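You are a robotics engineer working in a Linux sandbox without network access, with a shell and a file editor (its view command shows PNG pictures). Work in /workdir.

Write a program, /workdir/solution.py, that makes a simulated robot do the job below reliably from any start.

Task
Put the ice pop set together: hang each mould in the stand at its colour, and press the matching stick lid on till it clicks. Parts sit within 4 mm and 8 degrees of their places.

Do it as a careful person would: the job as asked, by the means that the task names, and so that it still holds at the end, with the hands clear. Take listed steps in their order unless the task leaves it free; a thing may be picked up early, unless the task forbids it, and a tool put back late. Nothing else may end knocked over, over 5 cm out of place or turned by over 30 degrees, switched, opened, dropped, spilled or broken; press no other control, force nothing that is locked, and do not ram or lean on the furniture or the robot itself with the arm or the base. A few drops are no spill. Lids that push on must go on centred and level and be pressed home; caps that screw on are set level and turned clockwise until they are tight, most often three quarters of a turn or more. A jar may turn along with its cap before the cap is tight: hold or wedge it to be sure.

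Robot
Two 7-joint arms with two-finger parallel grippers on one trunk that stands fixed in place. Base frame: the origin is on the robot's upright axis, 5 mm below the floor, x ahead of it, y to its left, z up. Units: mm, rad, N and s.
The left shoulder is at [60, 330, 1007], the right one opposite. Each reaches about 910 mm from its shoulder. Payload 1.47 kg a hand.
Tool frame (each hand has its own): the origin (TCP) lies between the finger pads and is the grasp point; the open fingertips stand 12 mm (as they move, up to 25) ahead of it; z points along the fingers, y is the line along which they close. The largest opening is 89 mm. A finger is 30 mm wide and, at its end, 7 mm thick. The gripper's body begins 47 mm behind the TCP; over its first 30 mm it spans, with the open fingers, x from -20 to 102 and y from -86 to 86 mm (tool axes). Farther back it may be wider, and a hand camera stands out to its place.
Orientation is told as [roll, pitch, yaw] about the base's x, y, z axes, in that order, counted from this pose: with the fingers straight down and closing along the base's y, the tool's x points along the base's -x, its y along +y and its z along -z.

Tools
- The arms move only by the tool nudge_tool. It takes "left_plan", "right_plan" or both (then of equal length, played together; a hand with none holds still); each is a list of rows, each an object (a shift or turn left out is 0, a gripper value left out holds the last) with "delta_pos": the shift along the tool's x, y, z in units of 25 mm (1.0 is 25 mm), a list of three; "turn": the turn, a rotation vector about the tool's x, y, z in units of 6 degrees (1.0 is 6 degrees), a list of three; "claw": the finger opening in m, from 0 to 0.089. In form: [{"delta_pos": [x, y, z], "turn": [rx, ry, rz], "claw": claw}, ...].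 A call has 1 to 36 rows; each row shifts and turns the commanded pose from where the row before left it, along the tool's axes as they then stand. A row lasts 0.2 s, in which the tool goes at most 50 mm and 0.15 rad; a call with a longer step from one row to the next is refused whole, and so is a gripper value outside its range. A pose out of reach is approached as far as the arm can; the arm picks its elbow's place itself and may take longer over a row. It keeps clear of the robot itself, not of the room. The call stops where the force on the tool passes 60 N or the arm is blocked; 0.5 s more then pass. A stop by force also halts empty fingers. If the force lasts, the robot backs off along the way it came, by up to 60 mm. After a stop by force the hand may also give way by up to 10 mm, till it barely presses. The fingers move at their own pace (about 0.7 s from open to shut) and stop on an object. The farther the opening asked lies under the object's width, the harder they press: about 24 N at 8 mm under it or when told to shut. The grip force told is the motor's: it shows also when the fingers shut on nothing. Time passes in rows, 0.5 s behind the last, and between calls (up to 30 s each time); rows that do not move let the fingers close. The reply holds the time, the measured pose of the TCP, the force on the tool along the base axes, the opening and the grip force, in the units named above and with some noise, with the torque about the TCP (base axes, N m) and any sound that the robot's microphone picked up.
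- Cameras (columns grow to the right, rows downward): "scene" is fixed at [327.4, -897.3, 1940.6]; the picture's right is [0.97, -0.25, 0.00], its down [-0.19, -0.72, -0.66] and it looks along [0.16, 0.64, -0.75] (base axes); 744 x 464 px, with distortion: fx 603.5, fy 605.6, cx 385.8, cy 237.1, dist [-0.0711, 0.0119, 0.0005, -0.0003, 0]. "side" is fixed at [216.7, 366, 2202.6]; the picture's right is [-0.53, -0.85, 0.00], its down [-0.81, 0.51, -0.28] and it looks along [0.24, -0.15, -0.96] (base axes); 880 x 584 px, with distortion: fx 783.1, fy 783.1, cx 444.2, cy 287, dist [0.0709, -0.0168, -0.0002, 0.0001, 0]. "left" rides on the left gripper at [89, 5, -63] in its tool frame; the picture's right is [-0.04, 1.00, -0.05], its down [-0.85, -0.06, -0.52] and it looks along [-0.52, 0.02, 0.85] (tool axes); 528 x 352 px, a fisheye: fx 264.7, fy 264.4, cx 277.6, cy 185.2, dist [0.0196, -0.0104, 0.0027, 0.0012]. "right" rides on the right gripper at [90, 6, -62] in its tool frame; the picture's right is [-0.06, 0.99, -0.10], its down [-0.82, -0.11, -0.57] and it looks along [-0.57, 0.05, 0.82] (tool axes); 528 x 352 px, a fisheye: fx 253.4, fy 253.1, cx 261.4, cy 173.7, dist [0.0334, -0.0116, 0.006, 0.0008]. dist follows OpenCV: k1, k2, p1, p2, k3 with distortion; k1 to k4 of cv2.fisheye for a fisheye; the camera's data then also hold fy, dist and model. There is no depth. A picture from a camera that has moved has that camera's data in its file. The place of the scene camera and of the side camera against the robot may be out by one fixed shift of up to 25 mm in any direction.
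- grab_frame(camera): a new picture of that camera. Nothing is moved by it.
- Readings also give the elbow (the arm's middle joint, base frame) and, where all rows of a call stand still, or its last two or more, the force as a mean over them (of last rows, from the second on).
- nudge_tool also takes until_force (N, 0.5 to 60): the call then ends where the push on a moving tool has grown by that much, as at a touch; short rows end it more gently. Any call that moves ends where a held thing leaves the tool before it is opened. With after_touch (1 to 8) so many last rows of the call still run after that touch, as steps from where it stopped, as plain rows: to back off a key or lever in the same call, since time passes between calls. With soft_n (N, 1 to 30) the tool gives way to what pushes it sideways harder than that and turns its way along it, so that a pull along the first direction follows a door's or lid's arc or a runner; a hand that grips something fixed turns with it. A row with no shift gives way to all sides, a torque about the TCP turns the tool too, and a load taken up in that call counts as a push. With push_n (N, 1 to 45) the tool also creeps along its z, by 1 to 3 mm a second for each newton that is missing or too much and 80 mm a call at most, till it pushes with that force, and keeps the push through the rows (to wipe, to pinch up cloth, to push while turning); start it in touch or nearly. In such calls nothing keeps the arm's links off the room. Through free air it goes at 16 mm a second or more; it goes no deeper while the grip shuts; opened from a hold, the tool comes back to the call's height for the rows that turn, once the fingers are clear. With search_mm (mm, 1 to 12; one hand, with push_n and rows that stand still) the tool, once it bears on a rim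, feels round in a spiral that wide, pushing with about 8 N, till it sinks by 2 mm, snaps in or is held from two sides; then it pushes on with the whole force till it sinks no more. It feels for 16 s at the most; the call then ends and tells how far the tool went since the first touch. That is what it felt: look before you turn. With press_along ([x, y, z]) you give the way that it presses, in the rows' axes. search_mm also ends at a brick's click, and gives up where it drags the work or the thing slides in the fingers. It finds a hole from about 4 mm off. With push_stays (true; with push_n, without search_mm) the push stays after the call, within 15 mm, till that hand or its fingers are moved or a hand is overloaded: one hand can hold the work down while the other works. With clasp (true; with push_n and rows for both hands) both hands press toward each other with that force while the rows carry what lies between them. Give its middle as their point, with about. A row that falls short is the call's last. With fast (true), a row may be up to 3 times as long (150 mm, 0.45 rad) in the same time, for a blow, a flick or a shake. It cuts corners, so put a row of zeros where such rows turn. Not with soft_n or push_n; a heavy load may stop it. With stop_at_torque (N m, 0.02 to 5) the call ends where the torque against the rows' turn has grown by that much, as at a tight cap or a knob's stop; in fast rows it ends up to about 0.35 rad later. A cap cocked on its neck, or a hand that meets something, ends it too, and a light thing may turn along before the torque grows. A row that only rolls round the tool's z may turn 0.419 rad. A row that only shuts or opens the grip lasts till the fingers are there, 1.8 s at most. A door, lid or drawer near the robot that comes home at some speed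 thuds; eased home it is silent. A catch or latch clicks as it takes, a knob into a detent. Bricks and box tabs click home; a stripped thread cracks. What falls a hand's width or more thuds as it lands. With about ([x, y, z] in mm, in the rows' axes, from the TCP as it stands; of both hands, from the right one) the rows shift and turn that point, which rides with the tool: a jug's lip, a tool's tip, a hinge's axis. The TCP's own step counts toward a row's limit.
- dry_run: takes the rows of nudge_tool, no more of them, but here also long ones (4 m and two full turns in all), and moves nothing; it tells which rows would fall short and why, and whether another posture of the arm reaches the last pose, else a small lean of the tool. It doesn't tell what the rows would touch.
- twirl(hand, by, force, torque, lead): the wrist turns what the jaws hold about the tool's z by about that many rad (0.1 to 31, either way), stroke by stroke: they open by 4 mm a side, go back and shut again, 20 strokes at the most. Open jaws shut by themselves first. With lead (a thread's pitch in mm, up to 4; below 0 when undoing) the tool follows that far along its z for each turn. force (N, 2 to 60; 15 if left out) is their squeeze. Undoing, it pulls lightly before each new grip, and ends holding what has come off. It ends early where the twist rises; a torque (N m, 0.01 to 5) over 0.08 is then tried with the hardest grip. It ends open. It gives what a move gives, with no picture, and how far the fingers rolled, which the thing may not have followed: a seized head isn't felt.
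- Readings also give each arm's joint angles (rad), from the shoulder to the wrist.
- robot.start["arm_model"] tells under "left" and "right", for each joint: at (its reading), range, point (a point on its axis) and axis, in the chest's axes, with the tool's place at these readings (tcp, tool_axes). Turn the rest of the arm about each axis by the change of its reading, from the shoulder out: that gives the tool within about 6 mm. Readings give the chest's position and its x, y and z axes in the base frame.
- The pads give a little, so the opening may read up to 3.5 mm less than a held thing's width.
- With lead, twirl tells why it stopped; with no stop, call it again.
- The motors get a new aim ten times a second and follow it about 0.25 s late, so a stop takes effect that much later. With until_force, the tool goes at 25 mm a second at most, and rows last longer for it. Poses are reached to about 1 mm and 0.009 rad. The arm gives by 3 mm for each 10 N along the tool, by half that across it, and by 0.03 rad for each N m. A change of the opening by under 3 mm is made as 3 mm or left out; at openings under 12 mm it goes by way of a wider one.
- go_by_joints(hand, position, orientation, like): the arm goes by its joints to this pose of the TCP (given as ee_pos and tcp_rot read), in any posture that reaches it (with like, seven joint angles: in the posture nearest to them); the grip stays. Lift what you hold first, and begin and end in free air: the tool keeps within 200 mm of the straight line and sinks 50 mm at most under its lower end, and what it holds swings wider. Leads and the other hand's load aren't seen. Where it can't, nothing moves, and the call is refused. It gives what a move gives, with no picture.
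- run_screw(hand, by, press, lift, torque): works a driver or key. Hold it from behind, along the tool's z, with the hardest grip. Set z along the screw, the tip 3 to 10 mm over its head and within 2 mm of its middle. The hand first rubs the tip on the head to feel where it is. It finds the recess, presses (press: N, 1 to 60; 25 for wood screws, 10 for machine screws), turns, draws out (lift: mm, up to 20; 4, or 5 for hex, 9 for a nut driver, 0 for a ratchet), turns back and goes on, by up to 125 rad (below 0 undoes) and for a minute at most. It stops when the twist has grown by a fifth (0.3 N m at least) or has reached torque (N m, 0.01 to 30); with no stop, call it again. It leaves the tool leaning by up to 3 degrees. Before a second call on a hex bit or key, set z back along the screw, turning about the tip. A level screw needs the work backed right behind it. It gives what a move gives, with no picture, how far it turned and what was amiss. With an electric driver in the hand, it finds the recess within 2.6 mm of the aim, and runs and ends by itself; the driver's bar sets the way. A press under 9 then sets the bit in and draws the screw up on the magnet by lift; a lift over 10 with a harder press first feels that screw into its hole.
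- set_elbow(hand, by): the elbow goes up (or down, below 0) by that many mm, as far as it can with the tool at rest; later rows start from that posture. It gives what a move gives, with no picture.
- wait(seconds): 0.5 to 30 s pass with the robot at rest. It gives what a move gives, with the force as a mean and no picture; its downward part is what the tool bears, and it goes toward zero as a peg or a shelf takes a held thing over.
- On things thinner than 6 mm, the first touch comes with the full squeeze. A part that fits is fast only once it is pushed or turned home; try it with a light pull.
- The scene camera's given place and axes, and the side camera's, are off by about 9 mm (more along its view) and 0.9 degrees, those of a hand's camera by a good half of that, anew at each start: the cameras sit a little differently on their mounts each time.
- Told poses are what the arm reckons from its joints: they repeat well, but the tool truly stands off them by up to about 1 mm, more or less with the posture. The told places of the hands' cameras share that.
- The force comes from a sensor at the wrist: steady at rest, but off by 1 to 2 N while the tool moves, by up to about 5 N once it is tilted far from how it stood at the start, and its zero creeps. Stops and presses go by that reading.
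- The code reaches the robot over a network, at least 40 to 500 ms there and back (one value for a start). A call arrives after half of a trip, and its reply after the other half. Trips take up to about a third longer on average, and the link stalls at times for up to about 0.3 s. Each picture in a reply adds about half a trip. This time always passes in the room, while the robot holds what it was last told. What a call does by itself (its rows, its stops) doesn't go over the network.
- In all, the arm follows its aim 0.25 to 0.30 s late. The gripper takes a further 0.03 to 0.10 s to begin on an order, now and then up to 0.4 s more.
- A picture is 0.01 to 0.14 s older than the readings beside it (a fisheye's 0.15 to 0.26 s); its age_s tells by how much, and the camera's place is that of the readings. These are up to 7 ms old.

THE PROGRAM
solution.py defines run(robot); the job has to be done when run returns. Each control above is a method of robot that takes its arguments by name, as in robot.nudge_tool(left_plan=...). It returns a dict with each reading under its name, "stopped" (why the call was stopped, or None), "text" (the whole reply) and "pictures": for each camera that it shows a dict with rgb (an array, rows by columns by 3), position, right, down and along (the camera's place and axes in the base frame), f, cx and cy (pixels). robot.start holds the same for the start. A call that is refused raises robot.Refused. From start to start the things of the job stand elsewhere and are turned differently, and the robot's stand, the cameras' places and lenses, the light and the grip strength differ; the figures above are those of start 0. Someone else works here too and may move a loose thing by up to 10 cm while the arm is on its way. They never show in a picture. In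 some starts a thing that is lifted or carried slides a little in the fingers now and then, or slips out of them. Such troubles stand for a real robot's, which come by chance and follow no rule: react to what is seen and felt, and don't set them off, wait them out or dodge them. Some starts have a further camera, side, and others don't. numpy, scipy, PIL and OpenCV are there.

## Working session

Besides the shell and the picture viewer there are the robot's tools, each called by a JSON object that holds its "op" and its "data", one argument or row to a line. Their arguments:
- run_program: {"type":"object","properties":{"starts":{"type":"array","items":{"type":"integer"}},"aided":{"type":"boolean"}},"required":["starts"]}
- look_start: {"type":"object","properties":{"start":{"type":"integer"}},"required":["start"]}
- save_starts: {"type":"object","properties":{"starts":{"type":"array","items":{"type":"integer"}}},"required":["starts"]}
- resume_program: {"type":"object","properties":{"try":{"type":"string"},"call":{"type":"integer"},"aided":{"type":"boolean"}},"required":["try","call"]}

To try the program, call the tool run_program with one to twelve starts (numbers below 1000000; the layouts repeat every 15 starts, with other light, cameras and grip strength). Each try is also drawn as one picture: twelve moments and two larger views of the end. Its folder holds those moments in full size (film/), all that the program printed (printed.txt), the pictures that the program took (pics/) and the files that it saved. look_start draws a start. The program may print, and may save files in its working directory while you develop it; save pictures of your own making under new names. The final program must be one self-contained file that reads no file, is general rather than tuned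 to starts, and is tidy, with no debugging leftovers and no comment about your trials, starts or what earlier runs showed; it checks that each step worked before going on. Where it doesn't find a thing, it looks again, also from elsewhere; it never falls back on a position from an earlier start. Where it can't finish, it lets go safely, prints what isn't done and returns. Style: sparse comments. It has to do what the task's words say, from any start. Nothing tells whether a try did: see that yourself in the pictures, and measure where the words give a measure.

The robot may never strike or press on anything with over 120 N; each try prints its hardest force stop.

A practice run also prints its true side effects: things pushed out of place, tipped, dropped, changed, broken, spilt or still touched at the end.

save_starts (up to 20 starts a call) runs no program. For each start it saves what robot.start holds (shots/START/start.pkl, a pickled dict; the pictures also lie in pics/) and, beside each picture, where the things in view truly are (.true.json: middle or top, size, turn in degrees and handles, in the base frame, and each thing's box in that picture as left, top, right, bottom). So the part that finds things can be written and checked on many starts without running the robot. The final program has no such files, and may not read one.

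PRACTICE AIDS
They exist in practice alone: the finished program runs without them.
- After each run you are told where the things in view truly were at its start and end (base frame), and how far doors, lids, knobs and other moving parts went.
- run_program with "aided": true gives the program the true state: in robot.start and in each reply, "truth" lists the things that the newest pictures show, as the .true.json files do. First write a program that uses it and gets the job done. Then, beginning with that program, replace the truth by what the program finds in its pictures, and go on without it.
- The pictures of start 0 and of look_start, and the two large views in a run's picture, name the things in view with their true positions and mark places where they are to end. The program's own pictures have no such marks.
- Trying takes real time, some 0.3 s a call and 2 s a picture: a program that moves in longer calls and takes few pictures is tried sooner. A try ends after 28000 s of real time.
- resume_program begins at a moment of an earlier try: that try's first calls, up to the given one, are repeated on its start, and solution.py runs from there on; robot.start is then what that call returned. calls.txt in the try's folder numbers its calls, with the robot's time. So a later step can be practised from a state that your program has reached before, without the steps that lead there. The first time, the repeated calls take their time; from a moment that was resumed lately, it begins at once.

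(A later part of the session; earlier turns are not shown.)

```bash
cd /workdir && python3 -c "
import pickle,json,glob
for s in range(20):
    d=pickle.load(open(f'shots/{s}/start.pkl','rb'))
    print('== start',s,list(d['pictures']),d['left_ee_pos'],d['left_tcp_rot'],d['right_ee_pos'],d['right_tcp_rot'],d['chest position'], d['pictures']['scene']['position'], [ (c,p['rgb'].shape[:2],p['f'],p.get('model')) for c,p in d['pictures'].items()])
    T={}
    for f in glob.glob(f'shots/{s}/pics/*.true.json'):
        for t in json.load(open(f))['things']: T[t['name']]=t
    for n,t in T.items(): print('   %-22s'%n,t['centre'],t['size'],t['yaw'],t['tilt'],t['foot_top_z'], {k:v for k,v in t.items() if k not in ('name','centre','size','yaw','tilt','foot_top_z','box')})
"
```

```text
== start 0 ['scene', 'right', 'left', 'side'] [397.8, 235.7, 1100.5] [0.0, -0.004, 0.002] [398.9, -543.5, 1104.8] [0.0, 0.001, 0.0] [0.0, -0.0, 1007.0] [ 327.4 -897.3 1940.6] [('scene', (464, 744), 603.5, 'radial'), ('right', (352, 528), 253.4, 'fisheye'), ('left', (352, 528), 264.7, 'fisheye'), ('side', (584, 880), 783.1, 'radial')]
   mould stand            [734.0, 114.0, 783.0] [247.0, 93.0, 76.0] -169.0 0 [745.0, 821.0] {}
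   orange ice pop mould   [569.0, 277.0, 788.0] [35.0, 60.0, 86.0] -87.0 0 [745.0, 832.0] {}
   purple ice pop mould   [686.0, 297.0, 788.0] [35.0, 60.0, 86.0] -38.0 0 [745.0, 832.0] {}
   green ice pop mould    [768.0, 397.0, 788.0] [35.0, 60.0, 86.0] -97.0 0 [745.0, 832.0] {}
   pink ice pop mould     [556.0, 460.0, 788.0] [35.0, 60.0, 86.0] -166.0 0 [745.0, 832.0] {}
   orange stick lid       [616.0, -204.0, 812.0] [36.0, 61.0, 107.0] 88.0 0 [759.0, 866.0] {}
   purple stick lid       [616.0, -147.0, 812.0] [36.0, 61.0, 107.0] 90.0 0 [759.0, 866.0] {}
   green stick lid        [603.0, -359.0, 760.0] [36.0, 61.0, 107.0] -126.0 78 [731.0, 789.0] {}
   pink stick lid         [616.0, -91.0, 812.0] [36.0, 61.0, 107.0] 90.0 0 [759.0, 866.0] {}
== start 1 ['scene', 'right', 'left', 'side'] [384.9, 256.9, 1075.6] [0.0, 0.0, 0.0] [459.9, -54.4, 1103.2] [-0.002, -0.001, 0.0] [0.1, 0.0, 1006.9] [ 568.  -692.8 1827.4] [('scene', (464, 744), 603.5, 'radial'), ('right', (352, 528), 253.1, 'fisheye'), ('left', (352, 528), 237.7, 'fisheye'), ('side', (584, 880), 616.2, 'radial')]
   mould stand            [820.0, 161.0, 787.0] [252.0, 95.0, 78.0] -33.0 0 [748.0, 826.0] {}
   orange ice pop mould   [567.0, 241.0, 793.0] [36.0, 61.0, 88.0] -9.0 0 [748.0, 837.0] {}
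   purple ice pop mould   [484.0, 408.0, 793.0] [36.0, 61.0, 88.0] 166.0 0 [748.0, 837.0] {}
   green ice pop mould    [639.0, 495.0, 793.0] [36.0, 61.0, 88.0] 126.0 0 [748.0, 837.0] {}
   pink ice pop mould     [699.0, 308.0, 793.0] [36.0, 61.0, 88.0] -64.0 0 [748.0, 837.0] {}
   orange stick lid       [597.0, -43.0, 817.0] [37.0, 62.0, 109.0] 102.0 0 [762.0, 871.0] {}
   purple stick lid       [626.0, 40.0, 772.0] [37.0, 62.0, 109.0] 99.0 78 [742.0, 801.0] {}
   green stick lid        [674.0, -190.0, 765.0] [37.0, 62.0, 109.0] 103.0 83 [740.0, 790.0] {}
   pink stick lid         [609.0, -100.0, 817.0] [37.0, 62.0, 109.0] -49.0 0 [762.0, 871.0] {}
   wooden lid rest        [603.0, -72.0, 782.0] [242.0, 95.0, 67.0] -78.0 0 [748.0, 816.0] {}
== start 2 ['scene', 'right', 'left', 'side'] [436.7, 249.8, 1027.5] [-0.002, 0.0, 0.003] [426.2, -180.4, 1013.0] [0.002, -0.002, 0.0] [0.1, 0.0, 1007.1] [ 563.2  625.5 1417.6] [('scene', (464, 744), 577.2, 'radial'), ('right', (352, 528), 253.0, 'fisheye'), ('left', (352, 528), 263.2, 'fisheye'), ('side', (584, 880), 552.6, 'radial')]
   mould stand            [687.0, 62.0, 781.0] [247.0, 93.0, 76.0] 172.0 0 [743.0, 819.0] {}
   orange ice pop mould   [789.0, 322.0, 786.0] [35.0, 60.0, 86.0] 79.0 0 [743.0, 830.0] {}
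   purple ice pop mould   [866.0, 184.0, 786.0] [35.0, 60.0, 86.0] -118.0 0 [743.0, 830.0] {}
   green ice pop mould    [637.0, 198.0, 786.0] [35.0, 60.0, 86.0] 78.0 0 [743.0, 830.0] {}
   pink ice pop mould     [712.0, 265.0, 786.0] [35.0, 60.0, 86.0] -71.0 0 [743.0, 830.0] {}
   orange stick lid       [545.0, -323.0, 810.0] [36.0, 61.0, 107.0] 95.0 0 [757.0, 863.0] {}
   purple stick lid       [608.0, -62.0, 758.0] [36.0, 61.0, 107.0] -134.0 78 [729.0, 787.0] {}
   green stick lid        [558.0, -211.0, 810.0] [36.0, 61.0, 107.0] 109.0 0 [757.0, 863.0] {}
   pink stick lid         [551.0, -267.0, 810.0] [36.0, 61.0, 107.0] -97.0 0 [757.0, 863.0] {}
   wooden lid rest        [555.0, -239.0, 776.0] [236.0, 93.0, 66.0] -97.0 0 [743.0, 809.0] {}
   mate tea box           [771.0, -199.0, 808.0] [90.0, 60.0, 130.0] 160.0 0 [743.0, 873.0] {}
   cornmeal box           [706.0, 517.0, 823.0] [110.0, 50.0, 160.0] -19.0 0 [743.0, 903.0] {}
== start 3 ['scene', 'right', 'left', 'side'] [236.7, 689.7, 1093.6] [0.0, 0.0, 0.0] [431.8, -480.3, 1076.5] [0.002, 0.0, 0.002] [0.1, 0.0, 1007.1] [ 557.6 -795.3 1462.9] [('scene', (464, 744), 597.5, 'radial'), ('right', (352, 528), 253.8, 'fisheye'), ('left', (352, 528), 265.9, 'fisheye'), ('side', (584, 880), 775.3, 'radial')]
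   mould stand            [663.0, 277.0, 782.0] [231.0, 86.0, 71.0] -166.0 0 [747.0, 818.0] {}
   orange ice pop mould   [485.0, 292.0, 787.0] [33.0, 56.0, 81.0] 35.0 0 [747.0, 827.0] {}
   purple ice pop mould   [666.0, 405.0, 787.0] [33.0, 56.0, 81.0] -137.0 0 [747.0, 827.0] {}
   green ice pop mould    [531.0, 534.0, 787.0] [33.0, 56.0, 81.0] -5.0 0 [747.0, 827.0] {}
   pink ice pop mould     [482.0, 449.0, 787.0] [33.0, 56.0, 81.0] -98.0 0 [747.0, 827.0] {}
   orange stick lid       [714.0, -143.0, 760.0] [34.0, 57.0, 100.0] -70.0 78 [733.0, 787.0] {}
   purple stick lid       [677.0, 78.0, 760.0] [34.0, 57.0, 100.0] 24.0 78 [733.0, 787.0] {}
   green stick lid        [767.0, -182.0, 760.0] [34.0, 57.0, 100.0] 32.0 78 [733.0, 787.0] {}
   pink stick lid         [654.0, -54.0, 760.0] [34.0, 57.0, 100.0] -116.0 78 [733.0, 787.0] {}
== start 4 ['scene', 'right', 'left', 'side'] [487.0, 321.0, 1012.7] [0.002, -0.004, -0.005] [385.2, -71.2, 1106.5] [0.002, -0.002, -0.002] [0.1, 0.0, 1007.1] [ 357.4 -311.5 1587.6] [('scene', (464, 744), 584.0, 'radial'), ('right', (352, 528), 265.5, 'fisheye'), ('left', (352, 528), 256.9, 'fisheye'), ('side', (584, 880), 520.0, 'radial')]
   mould stand            [701.0, 184.0, 779.0] [238.0, 89.0, 73.0] -10.0 0 [743.0, 816.0] {}
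   orange ice pop mould   [847.0, 350.0, 784.0] [34.0, 57.0, 83.0] -147.0 0 [743.0, 826.0] {}
   purple ice pop mould   [603.0, 449.0, 784.0] [34.0, 57.0, 83.0] -23.0 0 [743.0, 826.0] {}
   green ice pop mould    [760.0, 351.0, 784.0] [34.0, 57.0, 83.0] 48.0 0 [743.0, 826.0] {}
   pink ice pop mould     [563.0, 309.0, 784.0] [34.0, 57.0, 83.0] 138.0 0 [743.0, 826.0] {}
   orange stick lid       [605.0, -61.0, 757.0] [35.0, 58.0, 103.0] 155.0 78 [729.0, 785.0] {}
   purple stick lid       [677.0, 105.0, 757.0] [35.0, 58.0, 103.0] -33.0 78 [729.0, 785.0] {}
   green stick lid        [791.0, -115.0, 763.0] [35.0, 58.0, 103.0] -12.0 109 [730.0, 797.0] {}
   pink stick lid         [683.0, -36.0, 807.0] [35.0, 58.0, 103.0] 76.0 0 [756.0, 859.0] {}
== start 5 ['scene', 'right', 'left', 'side'] [416.7, 201.1, 1045.9] [0.001, 0.002, 0.002] [411.4, -211.7, 1098.6] [0.0, -0.002, 0.003] [0.0, -0.1, 1006.9] [ 364.7  617.9 1917.2] [('scene', (464, 744), 591.6, 'radial'), ('right', (352, 528), 269.6, 'fisheye'), ('left', (352, 528), 243.2, 'fisheye'), ('side', (584, 880), 534.8, 'radial')]
   mould stand            [737.0, -192.0, 787.0] [244.0, 91.0, 75.0] 130.0 0 [750.0, 825.0] {}
   orange ice pop mould   [732.0, 117.0, 793.0] [35.0, 59.0, 85.0] -100.0 0 [750.0, 835.0] {}
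   purple ice pop mould   [803.0, 313.0, 793.0] [35.0, 59.0, 85.0] 22.0 0 [750.0, 835.0] {}
   green ice pop mould    [590.0, 96.0, 793.0] [35.0, 59.0, 85.0] -39.0 0 [750.0, 835.0] {}
   pink ice pop mould     [674.0, 260.0, 793.0] [35.0, 59.0, 85.0] -64.0 0 [750.0, 835.0] {}
   orange stick lid       [519.0, -307.0, 816.0] [36.0, 60.0, 106.0] -103.0 0 [763.0, 869.0] {}
   purple stick lid       [544.0, -132.0, 764.0] [36.0, 60.0, 106.0] -39.0 78 [736.0, 793.0] {}
   green stick lid        [501.0, -360.0, 816.0] [36.0, 60.0, 106.0] -107.0 0 [763.0, 869.0] {}
   pink stick lid         [538.0, -255.0, 816.0] [36.0, 60.0, 106.0] -115.0 0 [763.0, 869.0] {}
   wooden lid rest        [529.0, -281.0, 782.0] [233.0, 91.0, 65.0] -109.0 0 [750.0, 815.0] {}
   peach tin              [662.0, -361.0, 807.0] [100.0, 100.0, 115.0] 126.0 0 [750.0, 865.0] {}
== start 6 ['scene', 'right', 'left', 'side'] [353.9, 601.6, 1027.0] [-0.002, 0.002, -0.002] [513.9, -756.8, 999.6] [0.0, 0.0, 0.0] [0.1, 0.0, 1006.9] [ 226.   887.5 1999.5] [('scene', (464, 744), 591.6, 'radial'), ('right', (352, 528), 273.1, 'fisheye'), ('left', (352, 528), 260.5, 'fisheye'), ('side', (584, 880), 790.9, 'radial')]
   mould stand            [623.0, 19.0, 766.0] [232.0, 87.0, 72.0] 90.0 0 [730.0, 802.0] {}
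   orange ice pop mould   [721.0, 176.0, 771.0] [33.0, 56.0, 81.0] 95.0 0 [730.0, 812.0] {}
   purple ice pop mould   [702.0, 288.0, 771.0] [33.0, 56.0, 81.0] 12.0 0 [730.0, 812.0] {}
   green ice pop mould    [836.0, 254.0, 771.0] [33.0, 56.0, 81.0] 132.0 0 [730.0, 812.0] {}
   pink ice pop mould     [553.0, 197.0, 771.0] [33.0, 56.0, 81.0] -92.0 0 [730.0, 812.0] {}
   orange stick lid       [628.0, -269.0, 793.0] [34.0, 57.0, 101.0] 93.0 0 [743.0, 843.0] {}
   purple stick lid       [624.0, -322.0, 793.0] [34.0, 57.0, 101.0] -102.0 0 [743.0, 843.0] {}
   green stick lid        [588.0, -463.0, 744.0] [34.0, 57.0, 101.0] -53.0 78 [717.0, 771.0] {}
   pink stick lid         [631.0, -215.0, 793.0] [34.0, 57.0, 101.0] -93.0 0 [743.0, 843.0] {}
   plastic beaker         [543.0, 410.0, 783.0] [74.0, 70.0, 105.0] 25.0 0 [730.0, 835.0] {}
== start 7 ['scene', 'right', 'left', 'side'] [394.3, 242.9, 1091.6] [0.0, -0.002, -0.004] [377.9, -102.8, 1075.8] [-0.002, -0.002, 0.0] [0.1, -0.0, 1006.8] [ 637.4 -620.4 1547.9] [('scene', (464, 744), 406.2, 'radial'), ('right', (352, 528), 240.8, 'fisheye'), ('left', (352, 528), 264.2, 'fisheye'), ('side', (584, 880), 573.1, 'radial')]
   mould stand            [725.0, 39.0, 786.0] [255.0, 96.0, 79.0] 160.0 0 [746.0, 825.0] {}
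   orange ice pop mould   [616.0, 317.0, 791.0] [36.0, 62.0, 89.0] -92.0 0 [746.0, 836.0] {}
   purple ice pop mould   [531.0, 322.0, 791.0] [36.0, 62.0, 89.0] 171.0 0 [746.0, 836.0] {}
   green ice pop mould    [762.0, 261.0, 791.0] [36.0, 62.0, 89.0] -110.0 0 [746.0, 836.0] {}
   pink ice pop mould     [645.0, 415.0, 791.0] [36.0, 62.0, 89.0] -161.0 0 [746.0, 836.0] {}
   orange stick lid       [711.0, -238.0, 770.0] [37.0, 63.0, 111.0] 98.0 78 [740.0, 800.0] {}
   purple stick lid       [648.0, -142.0, 815.0] [37.0, 63.0, 111.0] 84.0 0 [760.0, 871.0] {}
   green stick lid        [681.0, -347.0, 761.0] [37.0, 63.0, 111.0] 51.0 78 [732.0, 791.0] {}
   pink stick lid         [638.0, -84.0, 815.0] [37.0, 63.0, 111.0] 84.0 0 [760.0, 871.0] {}
   wooden lid rest        [653.0, -171.0, 780.0] [245.0, 96.0, 68.0] -80.0 0 [746.0, 814.0] {}
== start 8 ['scene', 'right', 'left', 'side'] [487.9, 336.1, 1010.8] [0.0, -0.004, 0.0] [408.5, -527.7, 1083.0] [0.0, -0.002, -0.002] [0.2, -0.2, 1007.0] [ 285.6 -917.3 1887. ] [('scene', (464, 744), 603.5, 'radial'), ('right', (352, 528), 267.5, 'fisheye'), ('left', (352, 528), 283.4, 'fisheye'), ('side', (584, 880), 783.1, 'radial')]
   mould stand            [816.0, 187.0, 768.0] [247.0, 93.0, 76.0] -79.0 0 [730.0, 806.0] {}
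   orange ice pop mould   [556.0, 591.0, 773.0] [35.0, 60.0, 86.0] -28.0 0 [730.0, 817.0] {}
   purple ice pop mould   [607.0, 393.0, 773.0] [35.0, 60.0, 86.0] -98.0 0 [730.0, 817.0] {}
   green ice pop mould    [661.0, 281.0, 773.0] [35.0, 60.0, 86.0] 32.0 0 [730.0, 817.0] {}
   pink ice pop mould     [701.0, 195.0, 773.0] [35.0, 60.0, 86.0] 110.0 0 [730.0, 817.0] {}
   orange stick lid       [698.0, -43.0, 797.0] [36.0, 61.0, 107.0] 119.0 0 [743.0, 851.0] {}
   purple stick lid       [598.0, 48.0, 753.0] [36.0, 61.0, 107.0] 126.0 78 [724.0, 782.0] {}
   green stick lid        [714.0, -214.0, 745.0] [36.0, 61.0, 107.0] -126.0 78 [716.0, 774.0] {}
   pink stick lid         [671.0, 6.0, 797.0] [36.0, 61.0, 107.0] 125.0 0 [743.0, 851.0] {}
   returnable bottle      [707.0, 538.0, 869.0] [74.0, 74.0, 278.0] 161.0 0 [730.0, 1008.0] {}
== start 9 ['scene', 'right', 'left', 'side'] [349.0, 607.3, 1049.4] [0.0, 0.0, 0.0] [438.4, -148.5, 1037.0] [-0.002, 0.0, 0.002] [0.0, -0.1, 1006.8] [ 232.6  695.3 1674.1] [('scene', (464, 744), 615.6, 'radial'), ('right', (352, 528), 241.0, 'fisheye'), ('left', (352, 528), 262.5, 'fisheye'), ('side', (584, 880), 790.9, 'radial')]
   mould stand            [698.0, -13.0, 775.0] [230.0, 86.0, 71.0] 33.0 0 [740.0, 811.0] {}
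   orange ice pop mould   [765.0, 333.0, 780.0] [33.0, 56.0, 80.0] 171.0 0 [740.0, 820.0] {}
   purple ice pop mould   [647.0, 322.0, 780.0] [33.0, 56.0, 80.0] -46.0 0 [740.0, 820.0] {}
   green ice pop mould    [714.0, 171.0, 780.0] [33.0, 56.0, 80.0] -20.0 0 [740.0, 820.0] {}
   pink ice pop mould     [736.0, 271.0, 780.0] [33.0, 56.0, 80.0] -84.0 0 [740.0, 820.0] {}
   orange stick lid       [633.0, -330.0, 802.0] [33.0, 56.0, 100.0] 109.0 0 [752.0, 852.0] {}
   purple stick lid       [633.0, -225.0, 802.0] [33.0, 56.0, 100.0] 90.0 0 [752.0, 852.0] {}
   green stick lid        [619.0, -457.0, 754.0] [33.0, 56.0, 100.0] 31.0 78 [727.0, 781.0] {}
   pink stick lid         [633.0, -278.0, 802.0] [33.0, 56.0, 100.0] 87.0 0 [752.0, 852.0] {}
   milk caramel jar       [508.0, -346.0, 800.0] [76.0, 76.0, 120.0] -108.0 0 [740.0, 860.0] {}
   wooden lid rest        [633.0, -304.0, 771.0] [220.0, 86.0, 61.0] -90.0 0 [740.0, 801.0] {}
== start 10 ['scene', 'right', 'left', 'side'] [480.0, 630.5, 1032.5] [0.0, 0.0, 0.0] [489.0, -317.4, 1013.4] [-0.002, -0.002, 0.0] [0.0, 0.1, 1006.8] [ 302.   585.1 1730. ] [('scene', (464, 744), 597.5, 'radial'), ('right', (352, 528), 278.8, 'fisheye'), ('left', (352, 528), 278.2, 'fisheye'), ('side', (584, 880), 775.3, 'radial')]
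   mould stand            [751.0, -187.0, 769.0] [236.0, 89.0, 73.0] 71.0 0 [732.0, 805.0] {}
   orange ice pop mould   [609.0, 154.0, 774.0] [33.0, 57.0, 83.0] -112.0 0 [732.0, 815.0] {}
   purple ice pop mould   [659.0, 67.0, 774.0] [33.0, 57.0, 83.0] 172.0 0 [732.0, 815.0] {}
   green ice pop mould    [788.0, 67.0, 774.0] [33.0, 57.0, 83.0] -178.0 0 [732.0, 815.0] {}
   pink ice pop mould     [723.0, 229.0, 774.0] [33.0, 57.0, 83.0] 43.0 0 [732.0, 815.0] {}
   orange stick lid       [581.0, -142.0, 796.0] [34.0, 58.0, 102.0] -68.0 0 [745.0, 847.0] {}
   purple stick lid       [584.0, -196.0, 796.0] [34.0, 58.0, 102.0] 92.0 0 [745.0, 847.0] {}
   green stick lid        [588.0, -390.0, 746.0] [34.0, 58.0, 102.0] 111.0 78 [719.0, 774.0] {}
   pink stick lid         [587.0, -250.0, 796.0] [34.0, 58.0, 102.0] 101.0 0 [745.0, 847.0] {}
   wooden lid rest        [585.0, -223.0, 764.0] [226.0, 89.0, 63.0] -87.0 0 [732.0, 795.0] {}
   milk caramel jar       [515.0, -569.0, 792.0] [76.0, 76.0, 120.0] 158.0 0 [732.0, 852.0] {}
== start 11 ['scene', 'right', 'left', 'side'] [415.2, 204.1, 1046.4] [0.0, 0.0, -0.002] [436.8, -152.9, 1045.0] [0.0, 0.002, -0.003] [-0.1, 0.0, 1007.1] [ 381.   641.6 1467.6] [('scene', (464, 744), 507.0, 'radial'), ('right', (352, 528), 244.7, 'fisheye'), ('left', (352, 528), 248.7, 'fisheye'), ('side', (584, 880), 649.6, 'radial')]
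   mould stand            [779.0, 52.0, 784.0] [253.0, 95.0, 78.0] 6.0 0 [745.0, 823.0] {}
   orange ice pop mould   [687.0, 382.0, 789.0] [36.0, 61.0, 88.0] -162.0 0 [745.0, 833.0] {}
   purple ice pop mould   [753.0, 258.0, 789.0] [36.0, 61.0, 88.0] -147.0 0 [745.0, 833.0] {}
   green ice pop mould    [589.0, 304.0, 789.0] [36.0, 61.0, 88.0] 131.0 0 [745.0, 833.0] {}
   pink ice pop mould     [600.0, 102.0, 789.0] [36.0, 61.0, 88.0] -14.0 0 [745.0, 833.0] {}
   orange stick lid       [614.0, -105.0, 813.0] [37.0, 62.0, 110.0] 115.0 0 [758.0, 868.0] {}
   purple stick lid       [632.0, -220.0, 813.0] [37.0, 62.0, 110.0] 99.0 0 [758.0, 868.0] {}
   green stick lid        [696.0, -271.0, 767.0] [37.0, 62.0, 110.0] 2.0 109 [731.0, 802.0] {}
   pink stick lid         [623.0, -163.0, 813.0] [37.0, 62.0, 110.0] 126.0 0 [758.0, 868.0] {}
   wooden lid rest        [628.0, -191.0, 779.0] [242.0, 95.0, 67.0] -81.0 0 [745.0, 812.0] {}
== start 12 ['scene', 'right', 'left', 'side'] [365.2, 284.2, 1112.3] [0.0, 0.0, 0.0] [411.3, -521.7, 1093.8] [0.0, 0.0, 0.0] [-0.1, -0.1, 1006.8] [ 260.6  863.9 1492.7] [('scene', (464, 744), 609.5, 'radial'), ('right', (352, 528), 249.9, 'fisheye'), ('left', (352, 528), 266.1, 'fisheye'), ('side', (584, 880), 783.1, 'radial')]
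   mould stand            [763.0, 223.0, 774.0] [259.0, 97.0, 80.0] -170.0 0 [734.0, 814.0] {}
   orange ice pop mould   [613.0, 536.0, 779.0] [37.0, 63.0, 91.0] -147.0 0 [734.0, 825.0] {}
   purple ice pop mould   [558.0, 447.0, 779.0] [37.0, 63.0, 91.0] -85.0 0 [734.0, 825.0] {}
   green ice pop mould    [712.0, 439.0, 779.0] [37.0, 63.0, 91.0] -135.0 0 [734.0, 825.0] {}
   pink ice pop mould     [550.0, 173.0, 779.0] [37.0, 63.0, 91.0] 176.0 0 [734.0, 825.0] {}
   orange stick lid       [714.0, -144.0, 804.0] [38.0, 64.0, 112.0] 98.0 0 [748.0, 860.0] {}
   purple stick lid       [749.0, 41.0, 749.0] [38.0, 64.0, 112.0] -32.0 78 [719.0, 780.0] {}
   green stick lid        [716.0, -203.0, 804.0] [38.0, 64.0, 112.0] 93.0 0 [748.0, 860.0] {}
   pink stick lid         [711.0, -85.0, 804.0] [38.0, 64.0, 112.0] 101.0 0 [748.0, 860.0] {}
== start 13 ['scene', 'right', 'left', 'side'] [420.4, 192.3, 1013.7] [0.0, 0.002, 0.0] [362.5, -148.1, 1086.0] [0.002, 0.0, 0.0] [0.2, 0.0, 1006.9] [ 597.9  579.1 1611.2] [('scene', (464, 744), 433.4, 'radial'), ('right', (352, 528), 266.0, 'fisheye'), ('left', (352, 528), 259.7, 'fisheye'), ('side', (584, 880), 537.6, 'radial')]
   mould stand            [692.0, -149.0, 773.0] [240.0, 90.0, 74.0] -110.0 0 [736.0, 810.0] {}
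   orange ice pop mould   [595.0, 151.0, 778.0] [34.0, 58.0, 84.0] -129.0 0 [736.0, 820.0] {}
   purple ice pop mould   [838.0, -1.0, 778.0] [34.0, 58.0, 84.0] 10.0 0 [736.0, 820.0] {}
   green ice pop mould    [756.0, 267.0, 778.0] [34.0, 58.0, 84.0] -139.0 0 [736.0, 820.0] {}
   pink ice pop mould     [730.0, 364.0, 778.0] [34.0, 58.0, 84.0] -6.0 0 [736.0, 820.0] {}
   orange stick lid       [552.0, -154.0, 801.0] [35.0, 59.0, 104.0] 99.0 0 [749.0, 853.0] {}
   purple stick lid       [558.0, -100.0, 801.0] [35.0, 59.0, 104.0] 101.0 0 [749.0, 853.0] {}
   green stick lid        [510.0, -355.0, 750.0] [35.0, 59.0, 104.0] 153.0 78 [722.0, 778.0] {}
   pink stick lid         [546.0, -209.0, 801.0] [35.0, 59.0, 104.0] -96.0 0 [749.0, 853.0] {}
   wooden lid rest        [549.0, -182.0, 768.0] [230.0, 90.0, 64.0] -96.0 0 [736.0, 800.0] {}
   pepper seedling        [748.0, 107.0, 798.0] [72.0, 72.0, 125.0] -48.0 0 [736.0, 861.0] {}
== start 14 ['scene', 'right', 'left', 'side'] [476.0, 409.2, 1065.9] [-0.002, 0.0, 0.0] [385.4, -67.6, 1093.3] [0.0, 0.0, 0.0] [0.0, -0.0, 1006.8] [ 517.5 -777.4 1755. ] [('scene', (464, 744), 609.5, 'radial'), ('right', (352, 528), 249.2, 'fisheye'), ('left', (352, 528), 255.4, 'fisheye'), ('side', (584, 880), 636.5, 'radial')]
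   mould stand            [768.0, 155.0, 776.0] [226.0, 85.0, 70.0] 101.0 0 [741.0, 811.0] {}
   orange ice pop mould   [690.0, 339.0, 781.0] [32.0, 55.0, 79.0] -57.0 0 [741.0, 820.0] {}
   purple ice pop mould   [549.0, 342.0, 781.0] [32.0, 55.0, 79.0] 14.0 0 [741.0, 820.0] {}
   green ice pop mould    [577.0, 241.0, 781.0] [32.0, 55.0, 79.0] -12.0 0 [741.0, 820.0] {}
   pink ice pop mould     [767.0, 419.0, 781.0] [32.0, 55.0, 79.0] -75.0 0 [741.0, 820.0] {}
   orange stick lid       [582.0, -148.0, 755.0] [33.0, 55.0, 98.0] -137.0 78 [728.0, 781.0] {}
   purple stick lid       [631.0, 54.0, 755.0] [33.0, 55.0, 98.0] -17.0 78 [728.0, 781.0] {}
   green stick lid        [600.0, -241.0, 755.0] [33.0, 55.0, 98.0] -137.0 78 [728.0, 781.0] {}
   pink stick lid         [687.0, -90.0, 802.0] [33.0, 55.0, 98.0] 93.0 0 [753.0, 851.0] {}
   wooden lid rest        [689.0, -116.0, 771.0] [216.0, 85.0, 60.0] -87.0 0 [741.0, 801.0] {}
== start 15 ['scene', 'right', 'left', 'side'] [506.0, 396.7, 1038.3] [0.0, 0.0, 0.0] [399.2, -542.9, 1077.4] [0.0, -0.002, 0.0] [-0.0, -0.1, 1007.0] [ 438.9 -614.1 1733.5] [('scene', (464, 744), 472.8, 'radial'), ('right', (352, 528), 252.4, 'fisheye'), ('left', (352, 528), 254.0, 'fisheye'), ('side', (584, 880), 600.3, 'radial')]
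   mould stand            [734.0, 114.0, 783.0] [247.0, 93.0, 76.0] -169.0 0 [745.0, 821.0] {}
   orange ice pop mould   [569.0, 277.0, 788.0] [35.0, 60.0, 86.0] -87.0 0 [745.0, 832.0] {}
   purple ice pop mould   [686.0, 297.0, 788.0] [35.0, 60.0, 86.0] -38.0 0 [745.0, 832.0] {}
   green ice pop mould    [768.0, 397.0, 788.0] [35.0, 60.0, 86.0] -97.0 0 [745.0, 832.0] {}
   pink ice pop mould     [556.0, 460.0, 788.0] [35.0, 60.0, 86.0] -166.0 0 [745.0, 832.0] {}
   orange stick lid       [616.0, -204.0, 812.0] [36.0, 61.0, 107.0] 88.0 0 [759.0, 866.0] {}
   purple stick lid       [616.0, -147.0, 812.0] [36.0, 61.0, 107.0] 90.0 0 [759.0, 866.0] {}
   green stick lid        [603.0, -359.0, 760.0] [36.0, 61.0, 107.0] -126.0 78 [731.0, 789.0] {}
   pink stick lid         [616.0, -91.0, 812.0] [36.0, 61.0, 107.0] 90.0 0 [759.0, 866.0] {}
== start 16 ['scene', 'right', 'left', 'side'] [453.0, 322.7, 1018.7] [0.0, 0.0, 0.0] [447.5, -118.0, 1031.2] [0.0, 0.0, 0.0] [-0.0, 0.1, 1007.0] [ 475.9 -346.2 1640.9] [('scene', (464, 744), 524.5, 'radial'), ('right', (352, 528), 260.3, 'fisheye'), ('left', (352, 528), 237.6, 'fisheye'), ('side', (584, 880), 774.4, 'radial')]
   mould stand            [820.0, 161.0, 787.0] [252.0, 95.0, 78.0] -33.0 0 [748.0, 826.0] {}
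   orange ice pop mould   [567.0, 241.0, 793.0] [36.0, 61.0, 88.0] -9.0 0 [748.0, 837.0] {}
   purple ice pop mould   [484.0, 408.0, 793.0] [36.0, 61.0, 88.0] 166.0 0 [748.0, 837.0] {}
   green ice pop mould    [639.0, 495.0, 793.0] [36.0, 61.0, 88.0] 126.0 0 [748.0, 837.0] {}
   pink ice pop mould     [699.0, 308.0, 793.0] [36.0, 61.0, 88.0] -64.0 0 [748.0, 837.0] {}
   orange stick lid       [597.0, -43.0, 817.0] [37.0, 62.0, 109.0] 102.0 0 [762.0, 871.0] {}
   purple stick lid       [626.0, 40.0, 772.0] [37.0, 62.0, 109.0] 100.0 78 [742.0, 801.0] {}
   green stick lid        [673.0, -190.0, 765.0] [37.0, 62.0, 109.0] 102.0 83 [740.0, 790.0] {}
   pink stick lid         [609.0, -100.0, 817.0] [37.0, 62.0, 109.0] -49.0 0 [762.0, 871.0] {}
   wooden lid rest        [603.0, -72.0, 782.0] [242.0, 95.0, 67.0] -78.0 0 [748.0, 816.0] {}
   dish soap bottle       [719.0, -362.0, 844.0] [52.0, 52.0, 192.0] -46.0 0 [748.0, 940.0] {}
== start 17 ['scene', 'right', 'left', 'side'] [457.8, 275.9, 1086.6] [0.0, -0.002, 0.001] [378.6, -100.6, 1097.0] [0.002, 0.0, -0.002] [0.2, 0.1, 1007.2] [ 514.8 -487.1 1560.9] [('scene', (464, 744), 437.7, 'radial'), ('right', (352, 528), 264.3, 'fisheye'), ('left', (352, 528), 273.8, 'fisheye'), ('side', (584, 880), 496.8, 'radial')]
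   mould stand            [687.0, 62.0, 781.0] [247.0, 93.0, 76.0] 172.0 0 [743.0, 819.0] {}
   orange ice pop mould   [789.0, 322.0, 786.0] [35.0, 60.0, 86.0] 79.0 0 [743.0, 830.0] {}
   purple ice pop mould   [866.0, 184.0, 786.0] [35.0, 60.0, 86.0] -118.0 0 [743.0, 830.0] {}
   green ice pop mould    [637.0, 198.0, 786.0] [35.0, 60.0, 86.0] 78.0 0 [743.0, 830.0] {}
   pink ice pop mould     [712.0, 265.0, 786.0] [35.0, 60.0, 86.0] -71.0 0 [743.0, 830.0] {}
   orange stick lid       [545.0, -324.0, 810.0] [36.0, 61.0, 107.0] 95.0 0 [757.0, 863.0] {}
   purple stick lid       [608.0, -62.0, 758.0] [36.0, 61.0, 107.0] -134.0 78 [729.0, 787.0] {}
   green stick lid        [558.0, -211.0, 810.0] [36.0, 61.0, 107.0] 109.0 0 [757.0, 863.0] {}
   pink stick lid         [551.0, -267.0, 810.0] [36.0, 61.0, 107.0] -97.0 0 [757.0, 863.0] {}
   wooden lid rest        [554.0, -239.0, 776.0] [236.0, 93.0, 66.0] -97.0 0 [743.0, 809.0] {}
   lid                    [733.0, 490.0, 852.0] [72.0, 71.0, 15.0] 80.0 0 [845.0, 860.0] {}
== start 18 ['scene', 'right', 'left', 'side'] [430.8, 365.8, 1064.0] [0.0, -0.002, 0.001] [459.8, -53.5, 1022.8] [0.0, 0.0, 0.002] [-0.0, -0.1, 1006.8] [ 181.4 -693.8 2254.4] [('scene', (464, 744), 591.6, 'radial'), ('right', (352, 528), 247.4, 'fisheye'), ('left', (352, 528), 264.4, 'fisheye'), ('side', (584, 880), 601.3, 'radial')]
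   mould stand            [663.0, 277.0, 782.0] [231.0, 86.0, 71.0] -166.0 0 [747.0, 818.0] {}
   orange ice pop mould   [485.0, 292.0, 787.0] [33.0, 56.0, 81.0] 35.0 0 [747.0, 827.0] {}
   purple ice pop mould   [666.0, 405.0, 787.0] [33.0, 56.0, 81.0] -137.0 0 [747.0, 827.0] {}
   green ice pop mould    [531.0, 534.0, 787.0] [33.0, 56.0, 81.0] -5.0 0 [747.0, 827.0] {}
   pink ice pop mould     [482.0, 449.0, 787.0] [33.0, 56.0, 81.0] -98.0 0 [747.0, 827.0] {}
   orange stick lid       [714.0, -145.0, 760.0] [34.0, 57.0, 100.0] -70.0 78 [733.0, 787.0] {}
   purple stick lid       [678.0, 78.0, 760.0] [34.0, 57.0, 100.0] 24.0 78 [733.0, 787.0] {}
   green stick lid        [771.0, -192.0, 760.0] [34.0, 57.0, 100.0] 20.0 78 [733.0, 787.0] {}
   pink stick lid         [654.0, -55.0, 760.0] [34.0, 57.0, 100.0] -116.0 78 [733.0, 787.0] {}
   wooden lid rest        [799.0, -35.0, 777.0] [221.0, 86.0, 61.0] -62.0 0 [747.0, 808.0] {}
== start 19 ['scene', 'right', 'left', 'side'] [399.4, 300.5, 1075.8] [-0.002, 0.002, -0.002] [554.5, -34.1, 1017.2] [0.002, -0.002, -0.003] [-0.1, -0.0, 1007.1] [ 231.4 1044.1 2235. ] [('scene', (464, 744), 580.0, 'radial'), ('right', (352, 528), 249.9, 'fisheye'), ('left', (352, 528), 261.3, 'fisheye'), ('side', (584, 880), 783.1, 'radial')]
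   mould stand            [701.0, 184.0, 779.0] [238.0, 89.0, 73.0] -10.0 0 [743.0, 816.0] {}
   orange ice pop mould   [847.0, 350.0, 784.0] [34.0, 57.0, 83.0] -147.0 0 [743.0, 826.0] {}
   purple ice pop mould   [603.0, 449.0, 784.0] [34.0, 57.0, 83.0] -23.0 0 [743.0, 826.0] {}
   green ice pop mould    [760.0, 351.0, 784.0] [34.0, 57.0, 83.0] 48.0 0 [743.0, 826.0] {}
   pink ice pop mould     [563.0, 309.0, 784.0] [34.0, 57.0, 83.0] 138.0 0 [743.0, 826.0] {}
   orange stick lid       [612.0, -59.0, 757.0] [35.0, 58.0, 103.0] 148.0 78 [729.0, 785.0] {}
   purple stick lid       [667.0, 103.0, 757.0] [35.0, 58.0, 103.0] -85.0 78 [729.0, 785.0] {}
   green stick lid        [791.0, -115.0, 763.0] [35.0, 58.0, 103.0] -12.0 109 [730.0, 797.0] {}
   pink stick lid         [683.0, -36.0, 807.0] [35.0, 58.0, 103.0] 76.0 0 [756.0, 859.0] {}
   wooden lid rest        [688.0, -63.0, 774.0] [228.0, 89.0, 63.0] -81.0 0 [743.0, 806.0] {}
```

```bash
cd /workdir && mkdir -p view && python3 -c "
import cv2,numpy as np
for k in range(4):
    ims=[cv2.imread(f'shots/{s}/pics/000_scene.png') for s in range(4*k,4*k+4)]
    ims=[cv2.resize(i,(744,464)) for i in ims]
    cv2.imwrite(f'view/sc{k}.png',np.vstack([np.hstack(ims[:2]),np.hstack(ims[2:])]))
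"
```

```text
(no output)
```

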